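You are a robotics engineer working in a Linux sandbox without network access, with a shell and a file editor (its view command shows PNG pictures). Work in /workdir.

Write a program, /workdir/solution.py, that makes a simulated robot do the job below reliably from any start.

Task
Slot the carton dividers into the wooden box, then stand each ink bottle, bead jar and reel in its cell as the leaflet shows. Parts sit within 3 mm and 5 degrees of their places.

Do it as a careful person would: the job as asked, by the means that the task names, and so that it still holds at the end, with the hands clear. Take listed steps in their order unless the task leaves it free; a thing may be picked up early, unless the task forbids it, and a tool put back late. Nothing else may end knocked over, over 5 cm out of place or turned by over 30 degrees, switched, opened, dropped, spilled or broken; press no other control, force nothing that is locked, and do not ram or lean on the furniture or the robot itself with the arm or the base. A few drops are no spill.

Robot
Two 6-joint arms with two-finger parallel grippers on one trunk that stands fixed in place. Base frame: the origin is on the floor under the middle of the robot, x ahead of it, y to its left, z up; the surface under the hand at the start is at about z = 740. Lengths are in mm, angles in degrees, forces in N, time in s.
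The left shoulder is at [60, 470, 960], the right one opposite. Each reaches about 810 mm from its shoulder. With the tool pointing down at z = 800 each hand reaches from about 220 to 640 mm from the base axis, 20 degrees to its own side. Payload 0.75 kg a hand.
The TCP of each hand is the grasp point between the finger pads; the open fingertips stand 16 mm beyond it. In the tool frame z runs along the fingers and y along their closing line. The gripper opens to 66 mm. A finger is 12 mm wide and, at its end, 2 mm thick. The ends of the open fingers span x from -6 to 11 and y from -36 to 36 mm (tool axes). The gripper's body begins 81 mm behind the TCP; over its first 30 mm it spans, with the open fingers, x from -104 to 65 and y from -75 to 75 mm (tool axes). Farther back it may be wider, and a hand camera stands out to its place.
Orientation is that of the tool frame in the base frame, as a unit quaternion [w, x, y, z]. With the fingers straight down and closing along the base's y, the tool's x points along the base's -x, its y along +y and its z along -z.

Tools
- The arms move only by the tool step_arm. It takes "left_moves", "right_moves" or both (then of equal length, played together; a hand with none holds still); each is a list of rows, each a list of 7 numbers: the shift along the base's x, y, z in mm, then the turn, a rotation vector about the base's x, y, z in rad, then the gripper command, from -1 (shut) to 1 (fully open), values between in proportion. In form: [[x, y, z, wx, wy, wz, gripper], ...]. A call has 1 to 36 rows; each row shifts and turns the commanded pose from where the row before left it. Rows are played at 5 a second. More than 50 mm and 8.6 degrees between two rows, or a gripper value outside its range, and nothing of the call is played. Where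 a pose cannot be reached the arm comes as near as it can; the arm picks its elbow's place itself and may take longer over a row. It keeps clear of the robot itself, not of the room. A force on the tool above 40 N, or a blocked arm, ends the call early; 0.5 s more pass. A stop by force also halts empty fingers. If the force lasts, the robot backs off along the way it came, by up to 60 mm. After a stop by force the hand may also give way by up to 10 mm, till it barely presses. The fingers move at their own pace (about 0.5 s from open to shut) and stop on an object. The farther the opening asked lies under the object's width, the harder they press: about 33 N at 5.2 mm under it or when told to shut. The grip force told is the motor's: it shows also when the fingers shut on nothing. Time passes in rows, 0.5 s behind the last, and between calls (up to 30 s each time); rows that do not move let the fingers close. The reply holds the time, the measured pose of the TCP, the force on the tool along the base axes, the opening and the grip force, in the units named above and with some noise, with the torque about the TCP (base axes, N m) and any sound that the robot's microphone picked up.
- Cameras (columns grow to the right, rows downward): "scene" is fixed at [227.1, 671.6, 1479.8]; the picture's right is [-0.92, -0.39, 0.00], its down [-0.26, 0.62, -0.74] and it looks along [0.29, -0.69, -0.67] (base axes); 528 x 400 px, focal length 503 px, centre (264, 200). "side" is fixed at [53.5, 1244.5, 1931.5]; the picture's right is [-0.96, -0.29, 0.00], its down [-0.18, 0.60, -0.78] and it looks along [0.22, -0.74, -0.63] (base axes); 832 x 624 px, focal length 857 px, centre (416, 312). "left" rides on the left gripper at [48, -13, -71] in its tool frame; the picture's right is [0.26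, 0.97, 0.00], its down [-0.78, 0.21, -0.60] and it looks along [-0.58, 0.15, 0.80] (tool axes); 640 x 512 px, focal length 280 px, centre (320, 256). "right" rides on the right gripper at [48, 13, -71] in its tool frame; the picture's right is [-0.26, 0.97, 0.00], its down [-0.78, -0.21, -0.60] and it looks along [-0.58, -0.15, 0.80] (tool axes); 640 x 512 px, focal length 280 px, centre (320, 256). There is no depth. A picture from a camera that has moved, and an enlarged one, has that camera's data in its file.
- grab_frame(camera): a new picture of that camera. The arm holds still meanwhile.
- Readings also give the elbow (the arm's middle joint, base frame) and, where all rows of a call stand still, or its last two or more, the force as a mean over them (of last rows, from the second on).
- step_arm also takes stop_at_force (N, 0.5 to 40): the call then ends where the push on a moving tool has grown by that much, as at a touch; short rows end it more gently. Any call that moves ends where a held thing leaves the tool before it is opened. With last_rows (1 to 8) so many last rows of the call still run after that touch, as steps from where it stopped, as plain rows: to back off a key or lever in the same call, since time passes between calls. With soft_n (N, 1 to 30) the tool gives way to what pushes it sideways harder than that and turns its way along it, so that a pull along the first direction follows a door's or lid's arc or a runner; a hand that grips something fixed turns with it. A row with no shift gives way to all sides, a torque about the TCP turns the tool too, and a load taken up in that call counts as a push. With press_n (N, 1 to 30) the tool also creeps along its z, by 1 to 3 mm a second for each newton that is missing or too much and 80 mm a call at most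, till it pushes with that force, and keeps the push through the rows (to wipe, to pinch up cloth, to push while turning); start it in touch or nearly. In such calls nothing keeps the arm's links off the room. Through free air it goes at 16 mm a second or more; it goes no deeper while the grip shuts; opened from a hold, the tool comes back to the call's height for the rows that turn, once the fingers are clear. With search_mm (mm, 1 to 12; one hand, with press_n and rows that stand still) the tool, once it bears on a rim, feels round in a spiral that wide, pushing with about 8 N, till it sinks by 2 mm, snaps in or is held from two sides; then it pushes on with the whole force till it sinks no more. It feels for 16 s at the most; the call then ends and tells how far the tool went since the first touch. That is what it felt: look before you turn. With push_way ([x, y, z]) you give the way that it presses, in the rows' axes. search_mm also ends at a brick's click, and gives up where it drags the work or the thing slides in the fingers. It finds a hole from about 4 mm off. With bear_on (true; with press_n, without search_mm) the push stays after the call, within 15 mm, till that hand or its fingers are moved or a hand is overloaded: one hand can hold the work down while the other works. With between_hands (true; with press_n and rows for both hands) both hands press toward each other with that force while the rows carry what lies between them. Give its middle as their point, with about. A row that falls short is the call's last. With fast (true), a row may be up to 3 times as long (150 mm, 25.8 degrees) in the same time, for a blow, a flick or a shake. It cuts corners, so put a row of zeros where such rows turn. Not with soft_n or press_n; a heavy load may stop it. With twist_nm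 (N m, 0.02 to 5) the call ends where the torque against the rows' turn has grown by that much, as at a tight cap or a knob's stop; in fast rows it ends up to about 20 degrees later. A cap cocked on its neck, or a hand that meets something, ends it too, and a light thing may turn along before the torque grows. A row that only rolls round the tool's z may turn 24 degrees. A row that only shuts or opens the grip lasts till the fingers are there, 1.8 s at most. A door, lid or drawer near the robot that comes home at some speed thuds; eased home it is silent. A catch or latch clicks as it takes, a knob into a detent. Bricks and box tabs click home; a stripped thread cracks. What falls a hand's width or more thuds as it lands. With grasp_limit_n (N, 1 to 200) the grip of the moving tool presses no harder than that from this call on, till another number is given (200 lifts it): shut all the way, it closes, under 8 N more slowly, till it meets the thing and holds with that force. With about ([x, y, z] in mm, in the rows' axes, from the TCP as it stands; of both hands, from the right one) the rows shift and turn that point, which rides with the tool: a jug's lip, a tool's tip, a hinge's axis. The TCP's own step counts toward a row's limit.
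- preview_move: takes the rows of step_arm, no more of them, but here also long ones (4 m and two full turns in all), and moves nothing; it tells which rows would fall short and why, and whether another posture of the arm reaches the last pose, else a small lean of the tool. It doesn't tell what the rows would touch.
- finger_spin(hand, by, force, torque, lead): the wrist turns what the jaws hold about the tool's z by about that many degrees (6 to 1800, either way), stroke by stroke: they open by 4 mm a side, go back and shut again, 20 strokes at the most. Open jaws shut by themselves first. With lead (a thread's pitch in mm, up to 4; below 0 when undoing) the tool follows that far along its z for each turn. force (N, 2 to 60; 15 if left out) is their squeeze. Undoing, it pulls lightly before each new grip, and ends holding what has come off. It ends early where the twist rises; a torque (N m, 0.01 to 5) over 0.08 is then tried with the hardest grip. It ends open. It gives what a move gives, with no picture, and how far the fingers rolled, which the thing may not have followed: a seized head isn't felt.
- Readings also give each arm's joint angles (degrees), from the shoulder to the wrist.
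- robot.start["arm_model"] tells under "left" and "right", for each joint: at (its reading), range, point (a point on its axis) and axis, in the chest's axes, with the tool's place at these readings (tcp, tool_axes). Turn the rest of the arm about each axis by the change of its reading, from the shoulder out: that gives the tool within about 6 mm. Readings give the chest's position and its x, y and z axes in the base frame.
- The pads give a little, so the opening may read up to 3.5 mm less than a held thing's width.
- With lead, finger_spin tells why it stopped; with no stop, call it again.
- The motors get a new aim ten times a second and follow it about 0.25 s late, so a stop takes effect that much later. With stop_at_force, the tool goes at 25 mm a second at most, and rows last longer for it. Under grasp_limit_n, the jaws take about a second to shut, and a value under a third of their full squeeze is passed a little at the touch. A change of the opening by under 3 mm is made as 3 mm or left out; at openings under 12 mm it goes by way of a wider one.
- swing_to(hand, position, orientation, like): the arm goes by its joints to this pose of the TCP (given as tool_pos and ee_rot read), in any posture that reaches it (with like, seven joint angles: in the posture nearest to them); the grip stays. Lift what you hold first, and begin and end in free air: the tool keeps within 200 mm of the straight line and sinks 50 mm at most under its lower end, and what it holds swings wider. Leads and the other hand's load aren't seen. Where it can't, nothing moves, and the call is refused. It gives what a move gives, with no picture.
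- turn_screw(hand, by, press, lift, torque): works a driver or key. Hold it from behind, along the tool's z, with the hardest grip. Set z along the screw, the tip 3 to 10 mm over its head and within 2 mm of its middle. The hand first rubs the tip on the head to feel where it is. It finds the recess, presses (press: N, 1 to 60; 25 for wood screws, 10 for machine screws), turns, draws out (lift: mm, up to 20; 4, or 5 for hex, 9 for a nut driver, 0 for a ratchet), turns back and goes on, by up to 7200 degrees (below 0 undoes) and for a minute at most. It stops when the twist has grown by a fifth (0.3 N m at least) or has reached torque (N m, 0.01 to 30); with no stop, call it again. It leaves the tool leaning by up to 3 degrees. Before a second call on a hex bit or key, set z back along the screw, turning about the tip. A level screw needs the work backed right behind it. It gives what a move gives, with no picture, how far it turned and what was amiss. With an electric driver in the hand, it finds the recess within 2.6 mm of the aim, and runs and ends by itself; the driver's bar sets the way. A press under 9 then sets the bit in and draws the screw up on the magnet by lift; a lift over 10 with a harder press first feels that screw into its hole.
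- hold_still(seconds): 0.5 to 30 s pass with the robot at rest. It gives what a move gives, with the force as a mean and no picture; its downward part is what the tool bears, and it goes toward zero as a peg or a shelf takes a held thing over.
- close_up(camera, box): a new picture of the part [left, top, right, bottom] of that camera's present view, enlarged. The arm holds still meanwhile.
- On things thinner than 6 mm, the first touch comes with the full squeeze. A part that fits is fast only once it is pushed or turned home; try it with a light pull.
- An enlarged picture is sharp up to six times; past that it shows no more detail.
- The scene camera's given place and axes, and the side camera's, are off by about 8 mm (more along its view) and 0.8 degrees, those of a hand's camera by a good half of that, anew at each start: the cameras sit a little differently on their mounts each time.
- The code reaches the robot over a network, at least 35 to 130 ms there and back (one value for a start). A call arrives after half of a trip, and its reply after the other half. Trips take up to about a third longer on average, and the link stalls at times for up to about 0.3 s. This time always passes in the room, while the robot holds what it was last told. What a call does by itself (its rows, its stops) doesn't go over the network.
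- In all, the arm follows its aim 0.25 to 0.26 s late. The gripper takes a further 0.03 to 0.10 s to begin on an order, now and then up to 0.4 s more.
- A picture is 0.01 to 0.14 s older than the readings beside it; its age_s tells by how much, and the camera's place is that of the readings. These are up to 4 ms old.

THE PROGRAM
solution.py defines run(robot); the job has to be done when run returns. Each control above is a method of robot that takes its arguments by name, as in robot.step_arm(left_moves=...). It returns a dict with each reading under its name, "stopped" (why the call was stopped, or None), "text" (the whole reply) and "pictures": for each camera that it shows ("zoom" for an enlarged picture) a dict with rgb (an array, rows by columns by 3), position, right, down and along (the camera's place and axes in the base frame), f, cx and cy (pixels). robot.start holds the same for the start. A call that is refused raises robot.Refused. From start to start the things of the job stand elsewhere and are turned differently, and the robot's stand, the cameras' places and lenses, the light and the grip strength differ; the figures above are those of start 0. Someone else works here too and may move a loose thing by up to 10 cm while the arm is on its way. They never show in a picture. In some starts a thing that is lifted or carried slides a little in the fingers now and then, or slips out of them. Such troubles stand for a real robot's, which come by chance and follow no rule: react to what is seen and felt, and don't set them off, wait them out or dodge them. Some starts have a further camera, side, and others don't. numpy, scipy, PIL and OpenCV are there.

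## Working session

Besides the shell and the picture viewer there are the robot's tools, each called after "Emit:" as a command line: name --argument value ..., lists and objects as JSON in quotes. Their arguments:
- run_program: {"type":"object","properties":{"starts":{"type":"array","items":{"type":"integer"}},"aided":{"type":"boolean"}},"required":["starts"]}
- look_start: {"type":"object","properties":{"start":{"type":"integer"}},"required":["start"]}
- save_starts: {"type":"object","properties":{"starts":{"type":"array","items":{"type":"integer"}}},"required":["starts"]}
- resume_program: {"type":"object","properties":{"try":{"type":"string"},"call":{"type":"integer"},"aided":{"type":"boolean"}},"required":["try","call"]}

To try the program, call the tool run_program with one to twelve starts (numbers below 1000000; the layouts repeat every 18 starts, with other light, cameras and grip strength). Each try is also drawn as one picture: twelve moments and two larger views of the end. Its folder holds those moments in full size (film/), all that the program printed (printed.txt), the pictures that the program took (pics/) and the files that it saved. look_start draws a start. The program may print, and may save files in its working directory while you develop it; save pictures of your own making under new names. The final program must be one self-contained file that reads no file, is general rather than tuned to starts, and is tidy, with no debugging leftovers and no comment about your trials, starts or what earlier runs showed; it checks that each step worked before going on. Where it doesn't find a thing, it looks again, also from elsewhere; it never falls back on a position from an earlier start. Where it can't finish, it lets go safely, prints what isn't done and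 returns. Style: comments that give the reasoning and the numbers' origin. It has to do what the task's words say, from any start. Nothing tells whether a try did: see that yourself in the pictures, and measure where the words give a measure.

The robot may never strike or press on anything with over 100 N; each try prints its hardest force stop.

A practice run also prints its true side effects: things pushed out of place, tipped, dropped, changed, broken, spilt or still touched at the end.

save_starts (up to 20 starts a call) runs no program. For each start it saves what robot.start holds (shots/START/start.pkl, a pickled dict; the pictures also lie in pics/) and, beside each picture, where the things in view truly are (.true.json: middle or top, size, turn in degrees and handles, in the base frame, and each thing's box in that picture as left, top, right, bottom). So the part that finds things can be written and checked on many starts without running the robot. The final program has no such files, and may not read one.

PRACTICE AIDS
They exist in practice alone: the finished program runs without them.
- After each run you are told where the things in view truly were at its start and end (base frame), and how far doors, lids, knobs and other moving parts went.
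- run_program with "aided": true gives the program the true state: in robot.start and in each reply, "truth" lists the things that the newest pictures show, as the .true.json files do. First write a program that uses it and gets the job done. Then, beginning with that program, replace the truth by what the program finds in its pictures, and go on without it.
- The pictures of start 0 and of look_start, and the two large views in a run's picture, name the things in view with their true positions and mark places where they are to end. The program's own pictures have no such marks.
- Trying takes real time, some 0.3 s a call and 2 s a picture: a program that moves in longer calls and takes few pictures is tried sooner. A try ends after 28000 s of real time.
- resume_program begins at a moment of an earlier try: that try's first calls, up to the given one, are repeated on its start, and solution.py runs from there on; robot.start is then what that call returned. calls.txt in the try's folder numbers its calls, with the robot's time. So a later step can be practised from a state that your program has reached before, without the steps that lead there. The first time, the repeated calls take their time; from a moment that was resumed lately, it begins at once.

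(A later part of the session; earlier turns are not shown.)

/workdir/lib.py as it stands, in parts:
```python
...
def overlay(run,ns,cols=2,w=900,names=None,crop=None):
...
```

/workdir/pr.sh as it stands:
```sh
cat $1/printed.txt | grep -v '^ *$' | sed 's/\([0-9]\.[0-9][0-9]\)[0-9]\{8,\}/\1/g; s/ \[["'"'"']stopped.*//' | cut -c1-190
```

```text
truly, at the end (base frame, mm): long divider middle [501.0, -15.0, 765.0], turned -91.0 degrees; long divider middle [546.0, -15.0, 765.0], turned -91.0 degrees; short divider middle [524.0, 30.0, 765.0], turned 0.0 degrees; short divider middle [522.0, -60.0, 765.0], turned 0.0 degrees; short divider middle [523.0, -15.0, 765.0], turned 180.0 degrees; red ink bottle middle [568.0, 52.0, 783.0], turned -158.0 degrees; yellow ink bottle middle [568.0, 7.0, 783.0], turned 168.0 degrees; green ink bottle middle [568.0, -39.0, 783.0], turned -94.0 degrees; blue ink bottle middle [568.0, -83.0, 783.0], turned 71.0 degrees; pink bead jar middle [524.0, 53.0, 777.0], turned -71.0 degrees; teal bead jar middle [523.0, 8.0, 777.0], turned -118.0 degrees; purple bead jar middle [523.0, -37.0, 777.0], turned -81.0 degrees; orange bead jar middle [522.0, -82.0, 777.0], turned -47.0 degrees; white thread reel middle [479.0, 52.0, 780.0], turned -77.0 degrees; brown thread reel middle [477.0, 8.0, 780.0], turned -59.0 degrees; grey thread reel middle [479.0, -37.0, 780.0], turned 8.0 degrees
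                                                                                                                                                                                                                                                                                                                                                                                                                                                                                                                                                                                                                                                                                                                                                                                                                                                                                                                                                                                                                                                                                                                                                                                                                                                                                                                                                                                                                                                                                                                                                                                                                                                                                                                                                                                                                                                                                                                                                                                                                                                                                                                                                                                                                                                                                                                                                                                                                                                                                                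                                                                           
All parts are in place.

start 103: the program ran to its end; ended at 1154 s after 819 calls; force stops 0; side effects: none; picture: runs/018_start103/film.png
truly, at the start (base frame, mm): long divider middle [565.0, 345.0, 760.0], turned -90.0 degrees; long divider middle [605.0, 345.0, 760.0], turned -90.0 degrees; short divider middle [445.0, 345.0, 760.0], turned -90.0 degrees; short divider middle [485.0, 345.0, 760.0], turned -90.0 degrees; short divider middle [525.0, 345.0, 760.0], turned -90.0 degrees; red ink bottle middle [653.0, 55.0, 778.0], turned -155.0 degrees; yellow ink bottle middle [282.0, 55.0, 769.0], turned -106.0 degrees; green ink bottle middle [634.0, -239.0, 778.0], turned -106.0 degrees; blue ink bottle middle [560.0, -152.0, 778.0], turned -165.0 degrees; pink bead jar middle [351.0, -282.0, 757.0], turned -90.0 degrees; teal bead jar middle [665.0, -38.0, 772.0], turned -40.0 degrees; purple bead jar middle [510.0, -137.0, 772.0], turned -90.0 degrees; orange bead jar middle [673.0, 200.0, 772.0], turned -32.0 degrees; white thread reel middle [650.0, -137.0, 775.0], turned -90.0 degrees; brown thread reel middle [510.0, -75.0, 775.0], turned -90.0 degrees; grey thread reel middle [593.0, -334.0, 756.0], turned -180.0 degrees
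truly, at the end (base frame, mm): long divider middle [547.0, 85.0, 765.0], turned -90.0 degrees; long divider middle [502.0, 86.0, 765.0], turned -90.0 degrees; short divider middle [525.0, 130.0, 765.0], turned 0.0 degrees; short divider middle [525.0, 85.0, 765.0], turned 180.0 degrees; short divider middle [524.0, 41.0, 765.0], turned 0.0 degrees; red ink bottle middle [571.0, 152.0, 783.0], turned -125.0 degrees; yellow ink bottle middle [570.0, 108.0, 783.0], turned 128.0 degrees; green ink bottle middle [570.0, 63.0, 783.0], turned -61.0 degrees; blue ink bottle middle [569.0, 17.0, 783.0], turned -106.0 degrees; pink bead jar middle [524.0, 152.0, 777.0], turned -28.0 degrees; teal bead jar middle [524.0, 108.0, 777.0], turned -28.0 degrees; purple bead jar middle [525.0, 63.0, 777.0], turned -38.0 degrees; orange bead jar middle [525.0, 17.0, 777.0], turned -74.0 degrees; white thread reel middle [481.0, 153.0, 780.0], turned 111.0 degrees; brown thread reel middle [479.0, 109.0, 780.0], turned -48.0 degrees; grey thread reel middle [480.0, 63.0, 780.0], turned -82.0 degrees
                                                                                                                                                                                                                                                                                                                                                                                                                                                                                                                                                                                                                                                                                                                                                                                                                                                                                                                                                                                                                                                                                                                                                                                                                                                                                                                                                 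                                                                                                                                                                                                                                                                                                                                                                                                                                                                                                                                                                                                                                                                                                                                                                                                                                                                                                                                                                                                                                                                                                                                                                                                                          
All parts are in place.

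start 104: the program ran to its end; ended at 946 s after 659 calls; force stops 0; side effects: none; picture: runs/018_start104/film.png
truly, at the start (base frame, mm): long divider middle [565.0, 295.0, 760.0], turned -90.0 degrees; long divider middle [605.0, 295.0, 760.0], turned -90.0 degrees; short divider middle [445.0, 295.0, 760.0], turned -90.0 degrees; short divider middle [485.0, 295.0, 760.0], turned -90.0 degrees; short divider middle [525.0, 295.0, 760.0], turned -90.0 degrees; red ink bottle middle [605.0, -187.0, 778.0], turned -99.0 degrees; yellow ink bottle middle [376.0, -67.0, 769.0], turned -166.0 degrees; green ink bottle middle [527.0, -297.0, 778.0], turned 99.0 degrees; blue ink bottle middle [588.0, -271.0, 778.0], turned -158.0 degrees; pink bead jar middle [409.0, -156.0, 772.0], turned -90.0 degrees; teal bead jar middle [669.0, 30.0, 772.0], turned -124.0 degrees; purple bead jar middle [510.0, -187.0, 772.0], turned -90.0 degrees; orange bead jar middle [644.0, 91.0, 772.0], turned -112.0 degrees; white thread reel middle [566.0, -97.0, 775.0], turned 48.0 degrees; brown thread reel middle [639.0, -87.0, 775.0], turned 165.0 degrees; grey thread reel middle [734.0, -308.0, 756.0], turned 90.0 degrees
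truly, at the end (base frame, mm): long divider middle [547.0, 35.0, 765.0], turned -91.0 degrees; long divider middle [502.0, 36.0, 765.0], turned -91.0 degrees; short divider middle [525.0, 80.0, 765.0], turned 0.0 degrees; short divider middle [524.0, 35.0, 765.0], turned 179.0 degrees; short divider middle [524.0, -9.0, 765.0], turned 179.0 degrees; red ink bottle middle [569.0, 103.0, 783.0], turned 67.0 degrees; yellow ink bottle middle [569.0, 58.0, 783.0], turned -120.0 degrees; green ink bottle middle [570.0, 12.0, 783.0], turned -137.0 degrees; blue ink bottle middle [569.0, -34.0, 783.0], turned -70.0 degrees; pink bead jar middle [525.0, 103.0, 777.0], turned -104.0 degrees; teal bead jar middle [525.0, 58.0, 777.0], turned -115.0 degrees; purple bead jar middle [524.0, 14.0, 777.0], turned -175.0 degrees; orange bead jar middle [523.0, -31.0, 777.0], turned -139.0 degrees; white thread reel middle [479.0, 104.0, 780.0], turned 106.0 degrees; brown thread reel middle [480.0, 59.0, 780.0], turned 175.0 degrees; grey thread reel middle [480.0, 14.0, 780.0], turned -136.0 degrees
                                                                                                                                                                                                                                                                                                                                                                                                                                                                                                                                                                                                                                                                                                                                                                                                                                                                                                                                                                                                                                                                                                                                                                                                                                                                                                                                             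                                                                                                                                                                                                                                                                                                                                                                                                                                                                                                                                                                                                                                                                                                                                                                                                                                                                                                                                                                                                                                                                                                                                                                                                                              
All parts are in place.

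start 105: the program ran to its end; ended at 898 s after 695 calls; force stops 0; side effects: none; picture: runs/018_start105/film.png
truly, at the start (base frame, mm): long divider middle [565.0, 245.0, 760.0], turned -90.0 degrees; long divider middle [605.0, 245.0, 760.0], turned -90.0 degrees; short divider middle [445.0, 245.0, 760.0], turned -90.0 degrees; short divider middle [485.0, 245.0, 760.0], turned -90.0 degrees; short divider middle [525.0, 245.0, 760.0], turned -90.0 degrees; red ink bottle middle [580.0, -237.0, 778.0], turned -90.0 degrees; yellow ink bottle middle [340.0, -88.0, 769.0], turned -88.0 degrees; green ink bottle middle [625.0, -392.0, 778.0], turned -6.0 degrees; blue ink bottle middle [571.0, -354.0, 778.0], turned -153.0 degrees; pink bead jar middle [301.0, -227.0, 763.0], turned -18.0 degrees; teal bead jar middle [646.0, -129.0, 772.0], turned 1.0 degrees; purple bead jar middle [510.0, -237.0, 772.0], turned -90.0 degrees; orange bead jar middle [580.0, -175.0, 772.0], turned -90.0 degrees; white thread reel middle [650.0, -237.0, 775.0], turned -90.0 degrees; brown thread reel middle [631.0, -61.0, 775.0], turned 26.0 degrees; grey thread reel middle [663.0, -312.0, 775.0], turned -7.0 degrees
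truly, at the end (base frame, mm): long divider middle [501.0, -15.0, 765.0], turned -90.0 degrees; long divider middle [546.0, -15.0, 765.0], turned -90.0 degrees; short divider middle [524.0, 29.0, 765.0], turned 0.0 degrees; short divider middle [524.0, -15.0, 765.0], turned 0.0 degrees; short divider middle [523.0, -60.0, 765.0], turned -1.0 degrees; red ink bottle middle [569.0, 53.0, 783.0], turned 12.0 degrees; yellow ink bottle middle [568.0, 6.0, 783.0], turned -11.0 degrees; green ink bottle middle [570.0, -38.0, 783.0], turned 101.0 degrees; blue ink bottle middle [567.0, -84.0, 783.0], turned 174.0 degrees; pink bead jar middle [524.0, 53.0, 777.0], turned -54.0 degrees; teal bead jar middle [524.0, 8.0, 777.0], turned 19.0 degrees; purple bead jar middle [523.0, -38.0, 777.0], turned -92.0 degrees; orange bead jar middle [523.0, -83.0, 777.0], turned -42.0 degrees; white thread reel middle [480.0, 53.0, 780.0], turned -30.0 degrees; brown thread reel middle [479.0, 7.0, 780.0], turned -16.0 degrees; grey thread reel middle [479.0, -37.0, 780.0], turned 35.0 degrees
                                                                                                                                                                                                                                                                                                                                                                                                                                                                                                                                                                                                                                                                                                                                                                                                                                                                                                                                                                                                                                                                                                                                                                                                                                                                                                                                                        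                                                                                                                                                                                                                                                                                                                                                                                                                                                                                                                                                                                                                                                                                                                                                                                                                                                                                                                                                                                                                                                                                                                                                                                                                   
All parts are in place.

start 106: the program ran to its end; ended at 910 s after 663 calls; force stops 0; side effects: none; picture: runs/018_start106/film.png
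truly, at the start (base frame, mm): long divider middle [565.0, 145.0, 760.0], turned -90.0 degrees; long divider middle [605.0, 145.0, 760.0], turned -90.0 degrees; short divider middle [445.0, 145.0, 760.0], turned -90.0 degrees; short divider middle [485.0, 145.0, 760.0], turned -90.0 degrees; short divider middle [525.0, 145.0, 760.0], turned -90.0 degrees; red ink bottle middle [604.0, -256.0, 778.0], turned 52.0 degrees; yellow ink bottle middle [399.0, -220.0, 778.0], turned 72.0 degrees; green ink bottle middle [599.0, -458.0, 778.0], turned -173.0 degrees; blue ink bottle middle [526.0, -439.0, 778.0], turned -170.0 degrees; pink bead jar middle [429.0, -311.0, 772.0], turned 64.0 degrees; teal bead jar middle [665.0, -242.0, 772.0], turned 36.0 degrees; purple bead jar middle [506.0, -262.0, 772.0], turned 162.0 degrees; orange bead jar middle [662.0, -162.0, 772.0], turned 33.0 degrees; white thread reel middle [509.0, -345.0, 775.0], turned 78.0 degrees; brown thread reel middle [599.0, 16.0, 775.0], turned -57.0 degrees; grey thread reel middle [655.0, -403.0, 775.0], turned -27.0 degrees
truly, at the end (base frame, mm): long divider middle [544.0, -116.0, 765.0], turned -91.0 degrees; long divider middle [499.0, -116.0, 765.0], turned -91.0 degrees; short divider middle [522.0, -71.0, 765.0], turned -1.0 degrees; short divider middle [521.0, -115.0, 765.0], turned 179.0 degrees; short divider middle [521.0, -161.0, 765.0], turned 179.0 degrees; red ink bottle middle [568.0, -50.0, 783.0], turned 55.0 degrees; yellow ink bottle middle [567.0, -93.0, 783.0], turned -2.0 degrees; green ink bottle middle [566.0, -139.0, 783.0], turned 178.0 degrees; blue ink bottle middle [565.0, -184.0, 783.0], turned 163.0 degrees; pink bead jar middle [523.0, -48.0, 777.0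], turned 25.0 degrees; teal bead jar middle [523.0, -93.0, 777.0], turned 80.0 degrees; purple bead jar middle [520.0, -139.0, 777.0], turned 148.0 degrees; orange bead jar middle [521.0, -183.0, 777.0], turned 48.0 degrees; white thread reel middle [478.0, -47.0, 780.0], turned 81.0 degrees; brown thread reel middle [478.0, -92.0, 780.0], turned -41.0 degrees; grey thread reel middle [477.0, -137.0, 780.0], turned 12.0 degrees
                                                                                                                                                                                                                                                                                                                                                                                                                                                                                                                                                                                                                                                                                                                                                                                                                                                                                                                                                                                                                                                                                                                                                                                                                                                                                                                                                                                                                                                                                                                                                                                                                                                                                                                                                                                                                                                                                                                                                                                                                                               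                                                                                                                                                                                                                                                                                                                                                                                                                                                                                                                            
All parts are in place.

start 107: the program ran to its end; ended at 988 s after 699 calls; force stops 0; side effects: none; picture: runs/018_start107/film.png
truly, at the start (base frame, mm): long divider middle [565.0, 245.0, 760.0], turned -90.0 degrees; long divider middle [605.0, 245.0, 760.0], turned -90.0 degrees; short divider middle [445.0, 245.0, 760.0], turned -90.0 degrees; short divider middle [485.0, 245.0, 760.0], turned -90.0 degrees; short divider middle [525.0, 245.0, 760.0], turned -90.0 degrees; red ink bottle middle [682.0, -151.0, 778.0], turned -147.0 degrees; yellow ink bottle middle [305.0, -112.0, 769.0], turned -47.0 degrees; green ink bottle middle [632.0, -331.0, 778.0], turned 107.0 degrees; blue ink bottle middle [528.0, -329.0, 778.0], turned -54.0 degrees; pink bead jar middle [315.0, -307.0, 763.0], turned 0.0 degrees; teal bead jar middle [666.0, -60.0, 772.0], turned 39.0 degrees; purple bead jar middle [510.0, -237.0, 772.0], turned -90.0 degrees; orange bead jar middle [614.0, -157.0, 772.0], turned 144.0 degrees; white thread reel middle [650.0, -237.0, 775.0], turned -90.0 degrees; brown thread reel middle [510.0, -175.0, 775.0], turned -90.0 degrees; grey thread reel middle [734.0, -359.0, 756.0], turned -91.0 degrees
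truly, at the end (base frame, mm): long divider middle [548.0, -15.0, 765.0], turned -90.0 degrees; long divider middle [503.0, -15.0, 765.0], turned -90.0 degrees; short divider middle [525.0, 30.0, 765.0], turned 0.0 degrees; short divider middle [526.0, -15.0, 765.0], turned 0.0 degrees; short divider middle [525.0, -59.0, 765.0], turned 0.0 degrees; red ink bottle middle [570.0, 53.0, 783.0], turned -99.0 degrees; yellow ink bottle middle [570.0, 8.0, 783.0], turned 46.0 degrees; green ink bottle middle [572.0, -38.0, 783.0], turned -145.0 degrees; blue ink bottle middle [569.0, -81.0, 783.0], turned -60.0 degrees; pink bead jar middle [526.0, 53.0, 777.0], turned -85.0 degrees; teal bead jar middle [525.0, 9.0, 777.0], turned 15.0 degrees; purple bead jar middle [524.0, -36.0, 777.0], turned -96.0 degrees; orange bead jar middle [524.0, -81.0, 777.0], turned -169.0 degrees; white thread reel middle [481.0, 52.0, 780.0], turned -30.0 degrees; brown thread reel middle [480.0, 8.0, 780.0], turned -60.0 degrees; grey thread reel middle [481.0, -36.0, 780.0], turned -127.0 degrees
                                                                                                                                                                                                                                                                                                                                                                                                                                                                                                                                                                                                                                                                                                                                                                                                                                                                                                                                                                                                                                                                                                                                                                                                                                                                                                                                                     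                                                                                                                                                                                                                                                                                                                                                                                                                                                                                                                                                                                                                                                                                                                                                                                                                                                                                                                                                                                                                                                                                                                                                                                                                      
All parts are in place.

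start 108: the program ran to its end; ended at 985 s after 714 calls; force stops 0; side effects: none; picture: runs/018_start108/film.png
truly, at the start (base frame, mm): long divider middle [565.0, 245.0, 760.0], turned -90.0 degrees; long divider middle [605.0, 245.0, 760.0], turned -90.0 degrees; short divider middle [445.0, 245.0, 760.0], turned -90.0 degrees; short divider middle [485.0, 245.0, 760.0], turned -90.0 degrees; short divider middle [525.0, 245.0, 760.0], turned -90.0 degrees; red ink bottle middle [661.0, -35.0, 778.0], turned 47.0 degrees; yellow ink bottle middle [328.0, -10.0, 769.0], turned 44.0 degrees; green ink bottle middle [623.0, -328.0, 778.0], turned 136.0 degrees; blue ink bottle middle [507.0, -339.0, 778.0], turned 79.0 degrees; pink bead jar middle [408.0, -285.0, 772.0], turned 169.0 degrees; teal bead jar middle [681.0, 141.0, 772.0], turned -166.0 degrees; purple bead jar middle [651.0, -133.0, 772.0], turned 159.0 degrees; orange bead jar middle [635.0, 84.0, 772.0], turned 15.0 degrees; white thread reel middle [648.0, -197.0, 775.0], turned 157.0 degrees; brown thread reel middle [532.0, -235.0, 775.0], turned 127.0 degrees; grey thread reel middle [685.0, -364.0, 775.0], turned -20.0 degrees
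truly, at the end (base frame, mm): long divider middle [546.0, -16.0, 765.0], turned -91.0 degrees; long divider middle [501.0, -16.0, 765.0], turned -91.0 degrees; short divider middle [525.0, 29.0, 765.0], turned -1.0 degrees; short divider middle [524.0, -15.0, 765.0], turned -1.0 degrees; short divider middle [523.0, -61.0, 765.0], turned 179.0 degrees; red ink bottle middle [569.0, 51.0, 783.0], turned 71.0 degrees; yellow ink bottle middle [569.0, 7.0, 783.0], turned 151.0 degrees; green ink bottle middle [569.0, -39.0, 783.0], turned 140.0 degrees; blue ink bottle middle [567.0, -84.0, 783.0], turned 65.0 degrees; pink bead jar middle [525.0, 52.0, 777.0], turned 108.0 degrees; teal bead jar middle [524.0, 6.0, 777.0], turned -167.0 degrees; purple bead jar middle [523.0, -38.0, 777.0], turned -153.0 degrees; orange bead jar middle [523.0, -83.0, 777.0], turned -142.0 degrees; white thread reel middle [480.0, 52.0, 780.0], turned -150.0 degrees; brown thread reel middle [480.0, 7.0, 780.0], turned 97.0 degrees; grey thread reel middle [478.0, -38.0, 780.0], turned 9.0 degrees
                                                                                                                                                                                                                                                                                                                                                                                                                                                                                                                                                                                                                                                                                                                                                                                                                                                                                                                                                                                                                                                                                                                                                                                                                                                                                                                                                   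                                                                                                                                                                                                                                                                                                                                                                                                                                                                                                                                                                                                                                                                                                                                                                                                                                                                                                                                                                                                                                                                                                                                                                                                                        
All parts are in place.

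start 109: the program ran to its end; ended at 1044 s after 712 calls; force stops 0; side effects: none; picture: runs/018_start109/film.png
truly, at the start (base frame, mm): long divider middle [565.0, 295.0, 760.0], turned -90.0 degrees; long divider middle [605.0, 295.0, 760.0], turned -90.0 degrees; short divider middle [445.0, 295.0, 760.0], turned -90.0 degrees; short divider middle [485.0, 295.0, 760.0], turned -90.0 degrees; short divider middle [525.0, 295.0, 760.0], turned -90.0 degrees; red ink bottle middle [650.0, -119.0, 778.0], turned -6.0 degrees; yellow ink bottle middle [317.0, 88.0, 769.0], turned 128.0 degrees; green ink bottle middle [684.0, -220.0, 778.0], turned 99.0 degrees; blue ink bottle middle [747.0, -274.0, 756.0], turned 89.0 degrees; pink bead jar middle [428.0, -206.0, 772.0], turned 17.0 degrees; teal bead jar middle [636.0, 75.0, 772.0], turned 101.0 degrees; purple bead jar middle [524.0, -183.0, 772.0], turned 24.0 degrees; orange bead jar middle [580.0, -125.0, 772.0], turned -90.0 degrees; white thread reel middle [637.0, -33.0, 775.0], turned -70.0 degrees; brown thread reel middle [656.0, 25.0, 775.0], turned -100.0 degrees; grey thread reel middle [522.0, -281.0, 775.0], turned 74.0 degrees
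truly, at the end (base frame, mm): long divider middle [502.0, 36.0, 765.0], turned -90.0 degrees; long divider middle [547.0, 36.0, 765.0], turned -90.0 degrees; short divider middle [525.0, 81.0, 765.0], turned 0.0 degrees; short divider middle [525.0, 37.0, 765.0], turned 0.0 degrees; short divider middle [524.0, -9.0, 765.0], turned 0.0 degrees; red ink bottle middle [569.0, 104.0, 783.0], turned -133.0 degrees; yellow ink bottle middle [570.0, 60.0, 783.0], turned 24.0 degrees; green ink bottle middle [570.0, 14.0, 783.0], turned 97.0 degrees; blue ink bottle middle [570.0, -32.0, 783.0], turned 170.0 degrees; pink bead jar middle [526.0, 103.0, 777.0], turned -117.0 degrees; teal bead jar middle [526.0, 58.0, 777.0], turned 153.0 degrees; purple bead jar middle [525.0, 13.0, 777.0], turned -56.0 degrees; orange bead jar middle [524.0, -31.0, 777.0], turned -37.0 degrees; white thread reel middle [480.0, 104.0, 780.0], turned 125.0 degrees; brown thread reel middle [481.0, 58.0, 780.0], turned 6.0 degrees; grey thread reel middle [480.0, 14.0, 780.0], turned 42.0 degrees
                                                                                                                                                                                                                                                                                                                                                                                                                                                                                                                                                                                                                                                                                                                                                                                                                                                                                                                                                                                                                                                                                                                                                                                                                                                                                                                                                          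                                                                                                                                                                                                                                                                                                                                                                                                                                                                                                                                                                                                                                                                                                                                                                                                                                                                                                                                                                                                                                                                                                                                                                                                                 
All parts are in place.

start 110: the program ran to its end; ended at 1030 s after 708 calls; force stops 0; side effects: none; picture: runs/018_start110/film.png
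truly, at the start (base frame, mm): long divider middle [565.0, 345.0, 760.0], turned -90.0 degrees; long divider middle [605.0, 345.0, 760.0], turned -90.0 degrees; short divider middle [445.0, 345.0, 760.0], turned -90.0 degrees; short divider middle [485.0, 345.0, 760.0], turned -90.0 degrees; short divider middle [525.0, 345.0, 760.0], turned -90.0 degrees; red ink bottle middle [669.0, -140.0, 778.0], turned -46.0 degrees; yellow ink bottle middle [340.0, -92.0, 756.0], turned 87.0 degrees; green ink bottle middle [625.0, -333.0, 756.0], turned -180.0 degrees; blue ink bottle middle [610.0, -225.0, 778.0], turned -92.0 degrees; pink bead jar middle [466.0, -279.0, 772.0], turned 48.0 degrees; teal bead jar middle [500.0, -118.0, 772.0], turned -18.0 degrees; purple bead jar middle [631.0, 108.0, 772.0], turned 16.0 degrees; orange bead jar middle [631.0, 216.0, 772.0], turned -155.0 degrees; white thread reel middle [556.0, -61.0, 775.0], turned 87.0 degrees; brown thread reel middle [670.0, 34.0, 775.0], turned 131.0 degrees; grey thread reel middle [539.0, -262.0, 775.0], turned 33.0 degrees
truly, at the end (base frame, mm): long divider middle [547.0, 85.0, 765.0], turned -90.0 degrees; long divider middle [502.0, 85.0, 765.0], turned -90.0 degrees; short divider middle [525.0, 130.0, 765.0], turned 0.0 degrees; short divider middle [525.0, 85.0, 765.0], turned 0.0 degrees; short divider middle [525.0, 40.0, 765.0], turned 0.0 degrees; red ink bottle middle [570.0, 153.0, 783.0], turned -20.0 degrees; yellow ink bottle middle [569.0, 108.0, 783.0], turned -57.0 degrees; green ink bottle middle [570.0, 61.0, 783.0], turned -76.0 degrees; blue ink bottle middle [570.0, 16.0, 783.0], turned -37.0 degrees; pink bead jar middle [524.0, 153.0, 777.0], turned 126.0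 degrees; teal bead jar middle [525.0, 107.0, 777.0], turned 26.0 degrees; purple bead jar middle [525.0, 62.0, 777.0], turned -37.0 degrees; orange bead jar middle [524.0, 18.0, 777.0], turned 139.0 degrees; white thread reel middle [480.0, 153.0, 780.0], turned 152.0 degrees; brown thread reel middle [479.0, 107.0, 780.0], turned 168.0 degrees; grey thread reel middle [480.0, 62.0, 780.0], turned 141.0 degrees
                                                                                                                                                                                                                                                                                                                                                                                                                                                                                                                                                                                                                                                                                                                                                                                                                                                                                                                                                                                                                                                                                                                                                                                                                                                                                                                                                                                                                                                                                                                                                                                                                                                                                                                                                                                                                                                                                                                                                                                                                                                                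                                                                                                                                                                                                                                                                                                                                                                                                                                                                                                           
All parts are in place.

start 111: the program ran to its end; ended at 1179 s after 827 calls; force stops 0; side effects: none; picture: runs/018_start111/film.png
truly, at the start (base frame, mm): long divider middle [565.0, 245.0, 760.0], turned -90.0 degrees; long divider middle [605.0, 245.0, 760.0], turned -90.0 degrees; short divider middle [445.0, 245.0, 760.0], turned -90.0 degrees; short divider middle [485.0, 245.0, 760.0], turned -90.0 degrees; short divider middle [525.0, 245.0, 760.0], turned -90.0 degrees; red ink bottle middle [634.0, -244.0, 778.0], turned -15.0 degrees; yellow ink bottle middle [351.0, -138.0, 756.0], turned 87.0 degrees; green ink bottle middle [569.0, -440.0, 756.0], turned -180.0 degrees; blue ink bottle middle [509.0, -365.0, 778.0], turned -109.0 degrees; pink bead jar middle [343.0, -285.0, 757.0], turned 92.0 degrees; teal bead jar middle [672.0, -145.0, 772.0], turned 135.0 degrees; purple bead jar middle [510.0, -237.0, 772.0], turned -90.0 degrees; orange bead jar middle [658.0, 116.0, 772.0], turned 60.0 degrees; white thread reel middle [659.0, -78.0, 775.0], turned 58.0 degrees; brown thread reel middle [510.0, -175.0, 775.0], turned -90.0 degrees; grey thread reel middle [654.0, -366.0, 775.0], turned 155.0 degrees
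truly, at the end (base frame, mm): long divider middle [546.0, -15.0, 765.0], turned -91.0 degrees; long divider middle [501.0, -15.0, 765.0], turned -91.0 degrees; short divider middle [525.0, 30.0, 765.0], turned -1.0 degrees; short divider middle [524.0, -15.0, 765.0], turned -1.0 degrees; short divider middle [524.0, -60.0, 765.0], turned -1.0 degrees; red ink bottle middle [570.0, 51.0, 783.0], turned -58.0 degrees; yellow ink bottle middle [569.0, 6.0, 783.0], turned 130.0 degrees; green ink bottle middle [569.0, -38.0, 783.0], turned 3.0 degrees; blue ink bottle middle [567.0, -83.0, 783.0], turned -146.0 degrees; pink bead jar middle [525.0, 53.0, 777.0], turned 89.0 degrees; teal bead jar middle [525.0, 8.0, 777.0], turned 103.0 degrees; purple bead jar middle [524.0, -37.0, 777.0], turned -96.0 degrees; orange bead jar middle [523.0, -83.0, 777.0], turned 18.0 degrees; white thread reel middle [480.0, 53.0, 780.0], turned 81.0 degrees; brown thread reel middle [479.0, 7.0, 780.0], turned -61.0 degrees; grey thread reel middle [479.0, -37.0, 780.0], turned -158.0 degrees
                                                                                                                                                                                                                                                                                                                                                                                                                                                                                                                                                                                                                                                                                                                                                                                                                                                                                                                                                                                                                                                                                                                                                                                                                                                                                                                                                      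                                                                                                                                                                                                                                                                                                                                                                                                                                                                                                                                                                                                                                                                                                                                                                                                                                                                                                                                                                                                                                                                                                                                                                                                                     
All parts are in place.
```

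```bash
cd /workdir; for s in 101 102 103 104 105 106 107 108 109 110 111; do echo == $s; sh pr.sh runs/018_start$s | grep -E 'While|!!|No way|errors' | cut -c1-170 | head -12; done; echo; sh pr.sh runs/018_start100 | head -60 | cut -c1-150
```

```text
== 101
While bringing the teal jar: the orange jar is not where it was.
1039/737 p291 errors [0.3 0.44 0.43 0.35 0.41 0.89 0.67 0.76 1.09 1.11 1.09 0.64 1.13 0.51 0.45 0.72 1.44] [-20.55 0.0 -0.18] [0.0 0.0 -0.31]
== 102
876/687 p291 errors [0.13 0.23 0.25 0.44 0.47 1.99 1.97 1.16 0.79 0.63 0.71 0.87 0.82 1.13 0.71 1.01 1.18] [-21.4 0.46 -0.22] [0.0 0.0 -0.49]
972/760 p319 errors [0.08 0.26 0.27 0.47 0.46 0.86 0.78 1.45 0.89 0.69 0.88 0.93 0.81 1.19 0.75 1.01 1.46] [-21.37 0.54 -0.23] [0.0 0.0 -0.47]
== 103
   !! [520.1, 375]
While bringing the purple jar: the purple jar slipped out of the right hand.
1017/701 p275 errors [0.19 0.22 0.47 0.39 0.28 1.91 0.48 0.31 0.99 1.26 0.74 0.65 1.14 1.16 1.33 0.82 1.03] [-20.25 0.79 -0.21] [0.0 0.0 -0.35]
1080/753 p292 errors [0.22 0.18 0.51 0.46 0.31 2.11 0.57 0.26 1.03 1.31 0.81 0.75 1.17 1.18 1.26 0.84 1.01] [-20.27 0.8 -0.22] [0.0 0.0 -0.35]
1154/819 p311 errors [0.18 0.15 0.54 0.49 0.31 1.22 0.71 0.27 0.99 1.3 0.88 0.79 1.14 1.17 1.29 0.82 1.06] [-20.2 0.8 -0.23] [0.0 0.0 -0.34]
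== 104
946/659 p267 errors [0.14 0.18 0.52 0.44 0.24 1.55 0.95 1.2 1.3 0.78 0.63 1.26 0.96 0.94 1.0 0.73 0.87] [-20.26 0.88 -0.21] [0.0 0.0 -0.63]
== 105
   !! [423.1, 311]
While bringing the red bottle: the red bottle slipped out of the right hand.
839/647 p253 errors [0.01 0.08 0.27 0.33 0.49 0.95 0.79 0.73 2.26 0.8 0.91 0.74 0.93 0.58 0.58 0.91 1.07] [-20.7 0.15 -0.19] [0.0 0.0 -0.45]
898/695 p270 errors [0.08 0.13 0.24 0.28 0.48 0.9 1.04 0.73 1.84 0.86 0.91 0.89 0.93 0.61 0.71 0.91 1.16] [-20.75 0.24 -0.19] [0.0 0.0 -0.47]
== 106
910/663 p270 errors [0.19 0.2 0.25 0.38 0.33 1.0 1.23 0.35 0.92 0.72 0.97 1.39 0.55 0.53 0.55 0.8 1.19] [-23.09 -0.27 -0.15] [0.0 0.0 -1.07]
== 107
While bringing the yellow bottle: the yellow bottle is not where it was.
   !! [513.0, 358]
While bringing the red bottle: the red bottle slipped out of the right hand.
   !! [823.8, 579] ['heard: thud', 'stopped in row 36 (right hand): the held thing left the tool; the commanded pose is now the measured one']
While bringing the grey reel: the grey reel slipped out of the right hand.
988/699 p272 errors [0.59 0.78 0.43 0.29 0.4 0.57 0.45 1.35 1.26 0.57 1.38 1.52 1.53 1.23 0.37 1.11 0.83] [-19.49 0.58 -0.22] [0.0 0.0 -0.13]
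== 108
985/714 p283 errors [0.3 0.38 0.3 0.44 0.33 0.26 1.15 0.91 1.22 1.12 0.72 0.58 0.63 0.44 0.82 0.67 0.67] [-21.17 -0.67 -0.24] [0.0 0.0 -0.62]
== 109
1044/712 p280 errors [0.12 0.08 0.35 0.32 0.54 0.99 1.44 0.42 1.43 1.16 1.81 1.22 0.69 0.23 1.31 0.87 0.52] [-19.89 1.67 -0.25] [0.0 0.0 -0.37]
== 110
While bringing the teal jar: the white reel is not where it was.
1030/708 p278 errors [0.24 0.31 0.33 0.42 0.35 0.57 0.38 1.9 1.53 1.01 0.63 0.8 1.22 0.68 0.67 0.87 0.53] [-19.67 0.25 -0.21] [0.0 0.0 -0.21]
== 111
   !! [438.0, 316]
While bringing the yellow bottle: the yellow bottle slipped out of the right hand.
   !! [643.4, 443]
While bringing the red bottle: the red bottle slipped out of the right hand.
   !! [927.3, 621]
While bringing the orange jar: the orange jar slipped out of the left hand.
1126/787 p308 errors [0.09 0.09 0.3 0.33 0.39 1.31 2.0 0.7 0.64 0.39 0.66 0.72 0.48 0.6 0.8 0.2 1.33] [-20.38 0.45 -0.21] [0.0 0.0 -0.77]
1179/827 p323 errors [0.04 0.06 0.35 0.37 0.36 1.18 0.96 0.67 0.69 0.39 0.66 0.82 0.48 0.64 0.76 0.21 1.33] [-20.36 0.44 -0.22] [0.0 0.0 -0.78]

5/3 p0 empty 0.0 21.0
13/10 p2 empty 0.0 20.9
55/40 p16 found; lost: [] [0.9 0.91 0.78 0.87 0.76 0.67 0.81 0.88 0.83 0.92 0.81 0.88]
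55/40 p16 long divider L25 x-22 h17>(1.5)
85/42 p17   refit long divider True [0.02 -0.0 0.01] 0.93 122
89/45 p18   refit long divider True [-0.05 -0.02 0.05] 0.93 140
92/48 p18   at grasp [0.35 0.05 1.4 0.03 0.12 -0.14]
94/49 p18   shut 2.0 1.1 26.7
109/56 p21   refit box True [0.02 0.24 -0.01] 0.86 309
109/56 p21   hold long divider 0.55 0.97 [7.67 -0.03 -3.03] [-0.27 2.72 -0.22] opening 1.2
109/56 p21   ends [[-1.41 -0.9 104.82] [-1.59 -0.82 96.6]] [1.2 -1.2 1.9]
109/56 p21 long divider L28 x-14 h16>(0.1)
113/59 p23   refit box True [0.0 0.02 -0.01] 0.97 310
113/59 p23   hold long divider 0.84 0.84 [6.91 -0.03 -2.43] [-0.21 2.47 -0.11] opening 1.2
113/59 p23   ends [[-6.95 1.25 99.87] [-6.95 1.23 100.69]] [11.0 -6.6 -1.1]
116/62 p25   refit box True [0.12 -0.19 -0.01] 0.95 191
116/62 p25   hold long divider 0.92 0.92 [6.01 -0.06 -2.19] [-0.15 2.46 -0.17] opening 1.2
116/62 p25   ends [[1.77 2.03 35.86] [1.07 2.06 51.79]] [1.9 -1.5 2.2]
121/68 p27   refit box True [-0.24 -0.02 -0.01] 0.92 210
121/68 p27   hold long divider 1.0 1.0 [6.1 -0.14 -2.72] [-0.23 2.62 -0.16] opening 1.2
121/68 p27   ends [[2.11 0.17 15.63] [1.41 1.04 31.65]] [1.9 -0.7 2.0]
124/71 p29   refit box True [-0.04 -0.01 -0.01] 0.69 208
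124/71 p29   hold long divider 1.02 1.02 [6.18 0.06 -2.56] [0.45 0.68 0.15] opening 1.2
124/71 p29   ends [[-0.17 2.35 14.26] [-0.33 0.72 21.65]] [-9.5 6.3 3.7]
127/75 p31   refit box True [0.18 0.07 -0.01] 0.98 178
127/75 p31   hold long divider 0.96 0.96 [5.92 0.09 -1.77] [0.56 0.28 0.13] opening 1.1
127/75 p31   ends [[2.86 -0.14 32.66] [1.98 -1.07 50.61]] [9.0 -5.5 -2.6]
130/79 p33   refit box True [-0.06 -0.08 -0.01] 0.74 208
130/79 p33   hold long divider 1.01 1.01 [5.7 -0.01 -2.03] [0.22 0.48 -0.1] opening 1.1
130/79 p33   ends [[1.64 1.49 15.87] [0.96 2.96 31.57]] [-7.2 2.9 1.6]
133/82 p35   refit box True [0.0 0.14 -0.01] 0.69 208
133/82 p35   hold long divider 1.03 1.03 [5.93 0.1 -2.25] [0.73 -0.59 0.12] opening 1.2
133/82 p35   ends [[-2.36 3.86 16.44] [-2.45 1.99 22.01]] [-8.7 5.4 1.9]
136/86 p37   refit box True [0.2 0.09 -0.01] 0.93 185
136/86 p37   hold long divider 0.95 0.95 [6.06 0.11 -1.68] [0.61 -0.63 0.09] opening 1.1
136/86 p37   ends [[5.03 -0.26 34.67] [4.31 -0.24 50.93]] [9.8 -5.2 -2.2]
141/92 p39   refit box True [-0.12 -0.09 -0.01] 0.79 206
141/92 p39   hold long divider 1.01 1.01 [5.84 0.07 -1.87] [0.54 -0.56 0.04] opening 1.1
141/92 p39   ends [[1.3 1.82 17.2] [0.69 2.18 32.16]] [1.3 -1.9 1.2]
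144/95 p41   refit box True [0.02 0.11 -0.01] 0.83 209
144/95 p41   hold long divider 1.03 1.03 [6.32 0.28 -1.86] [1.25 -2.55 0.4] opening 1.2
144/95 p41   ends [[-2.78 2.19 14.38] [-2.94 -0.21 21.65]] [-9.5 6.5 2.6]
147/99 p43   refit box True [0.02 0.01 -0.01] 0.98 176
147/99 p43   hold long divider 0.93 0.93 [6.24 0.15 -1.26] [0.73 -2.81 0.08] opening 1.1
147/99 p43   ends [[2.15 -0.79 34.43] [1.43 0.91 50.54]] [9.7 -6.2 -2.2]
152/105 p45   refit box True [-0.04 0.0 -0.02] 0.87 211
152/105 p45   hold long divider 1.01 1.01 [5.59 0.06 -1.54] [0.56 -2.77 0.05] opening 1.1
152/105 p45   ends [[1.2 0.28 16.65] [0.55 0.52 31.98]] [1.5 -2.0 2.0]
155/108 p47   refit box True [-0.04 0.54 -0.01] 0.87 211
155/108 p47   hold long divider 1.02 1.02 [6.45 0.29 -1.52] [1.21 -5.14 0.42] opening 1.2
155/108 p47   ends [[-3.21 1.9 13.66] [-3.39 0.03 21.62]] [-9.4 6.1 2.2]
While bringing the long divider: the divider does not go into its grooves.
159/110 p47 long divider L20 x-15 h16>(0.2)
160/113 p49   refit box True [-0.0 0.12 -0.0] 0.97 295
160/113 p49   hold long divider 0.87 0.87 [6.6 0.13 -1.31] [0.52 -5.41 0.08] opening 1.1
160/113 p49   ends [[1.9 -1.69 102.33] [1.88 -0.53 104.42]] [-10.8 6.2 -0.2]
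163/116 p51   refit box True [-0.04 -0.08 -0.01] 0.98 173
163/116 p51   hold long divider 0.97 0.97 [6.35 0.1 -1.34] [0.56 -5.43 0.05] opening 1.1
163/116 p51   ends [[1.08 0.59 36.31] [0.42 1.82 51.74]] [0.9 -0.8 2.5]
170/124 p53   refit box True [0.0 -0.03 -0.01] 0.93 209
```

```bash
cd /workdir; ./py - <<'E'
from lib import *
overlay('runs/018_start100',[20,21,24,25,46,47],2,800,names=['long'])
E
sh pr.sh runs/018_start100 | grep -E 'While|!!|No way|errors|divider [LR]|found' | cut -c1-150 | head -70
```

```text
55/40 p16 found; lost: [] [0.9 0.91 0.78 0.87 0.76 0.67 0.81 0.88 0.83 0.92 0.81 0.88]
55/40 p16 long divider L25 x-22 h17>(1.5)
109/56 p21 long divider L28 x-14 h16>(0.1)
While bringing the long divider: the divider does not go into its grooves.
159/110 p47 long divider L20 x-15 h16>(0.2)
While bringing the long divider: the divider does not go into its grooves.
206/165 p73 long divider L11 x-14 h16>(1.3)
While bringing the long divider: the divider does not go into its grooves.
No way to move the long divider just now.
   !! [251.1, 218]
While emptying the left hand: the left arm was stopped: stopped in row 1 (left hand): the force on the tool passed its limit at 40 N (the readings are
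265/227 p102 long divider L15f x22 h17>(1.4)
311/259 p117 short divider L30 x0 h17>(0.6)
360/291 p132 short divider L15f x0 h17>(0.0)
407/326 p148 short divider L10f x0 h17>(0.0)
502/377 p167 long divider L25 x-22 h17>(1.5)
While bringing the long divider: the divider does not go into its grooves.
580/441 p194 long divider L32 x-15 h17>(0.0)
While bringing the long divider: the divider does not go into its grooves.
629/493 p218 long divider L37 x-16 h21>(0.0)
While bringing the long divider: the divider does not go into its grooves.
672/544 p244 long divider L39 x-16 h21>(0.0)
While bringing the long divider: the divider does not go into its grooves.
718/597 p270 long divider L41 x-16 h20>(0.0)
While bringing the long divider: the divider does not go into its grooves.
763/649 p296 long divider L44 x-16 h20>(0.0)
While bringing the long divider: the divider does not go into its grooves.
1424/1136 p477 errors [260.55 0.47 0.36 0.44 0.49 1.19 0.78 0.99 0.85 1.19 0.92 1.59 1.45 0.99 1.2 0.35 1.01] [-19.21 1.23 -0.23] [0.0 0.0 0.08]
1424/1136 p477 long divider L20f x-64 h17>445,-4(28.4)
1455/1151 p482 long divider L33f x-66 h22>445,-4(28.0)
1480/1167 p487 long divider R45f x-22 h16>445,1(28.0)
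1515/1191 p496 long divider L44f x-23 h15>445,-4(28.0)
1550/1215 p505 long divider R44f x-21 h16>445,1(28.0)
1583/1238 p514 long divider L45f x-23 h15>445,-4(28.0)
1618/1263 p523 long divider R44f x-22 h16>445,1(28.0)
1650/1284 p529 long divider L45f x-21 h16>445,-4(28.0)
1684/1308 p538 long divider R45f x-22 h17>445,1(28.0)
1712/1325 p544 long divider L45f x-21 h15>445,-4(28.0)
1746/1349 p553 long divider R45f x-22 h17>445,1(28.0)
1778/1366 p559 long divider L45f x-21 h15>445,-4(28.0)
1812/1390 p568 long divider R45f x-21 h17>445,1(28.0)
1851/1415 p577 long divider L44f x-23 h15>445,-4(28.0)
1889/1441 p586 long divider R45f x-22 h16>445,1(28.0)
1927/1467 p595 long divider L44f x-22 h16>445,-4(28.0)
1962/1491 p604 long divider R44f x-21 h16>445,1(28.0)
1998/1515 p613 long divider L45f x-22 h16>445,-4(28.0)
2028/1533 p619 long divider R44f x-22 h15>445,1(28.0)
2063/1558 p628 long divider L45f x-21 h17>445,-4(28.0)
2124/1596 p641 errors [inf 0.51 0.33 0.43 0.41 1.39 0.92 1.0 0.72 1.14 1.01 1.59 1.45 0.99 1.12 0.45 1.09] [-19.19 1.2 -0.24] [0.0 0.0 0.12]
2130/1600 p643 found; lost: ['long divider'] [0.9 0.91 0.78 0.87 0.76 0.67 0.81 0.88 0.83 0.92 0.81 0.88]
2170/1627 p655 found; lost: ['long divider'] [0.9 0.91 0.78 0.87 0.76 0.67 0.81 0.88 0.83 0.92 0.81 0.88]
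2209/1653 p667 found; lost: ['long divider'] [0.9 0.91 0.78 0.87 0.76 0.67 0.81 0.88 0.83 0.92 0.81 0.88]
2226/1661 p671 errors [inf 0.49 0.36 0.46 0.38 1.46 1.06 1.04 0.68 1.15 1.05 1.6 1.49 1.04 1.16 0.46 1.06] [-19.18 1.21 -0.25] [0.0 0.0 0.11]
2233/1665 p673 found; lost: ['long divider'] [0.9 0.91 0.78 0.87 0.76 0.67 0.81 0.88 0.83 0.92 0.81 0.88]
2271/1692 p685 found; lost: ['long divider'] [0.9 0.91 0.78 0.87 0.76 0.67 0.81 0.88 0.83 0.92 0.81 0.88]
2311/1718 p697 found; lost: ['long divider'] [0.9 0.91 0.78 0.87 0.76 0.67 0.81 0.88 0.83 0.92 0.81 0.88]
2329/1726 p701 errors [inf 0.53 0.34 0.39 0.42 1.52 1.08 0.91 0.68 1.17 1.05 1.61 1.52 1.05 1.16 0.46 1.05] [-19.19 1.22 -0.25] [0.0 0.0 0.1]
```

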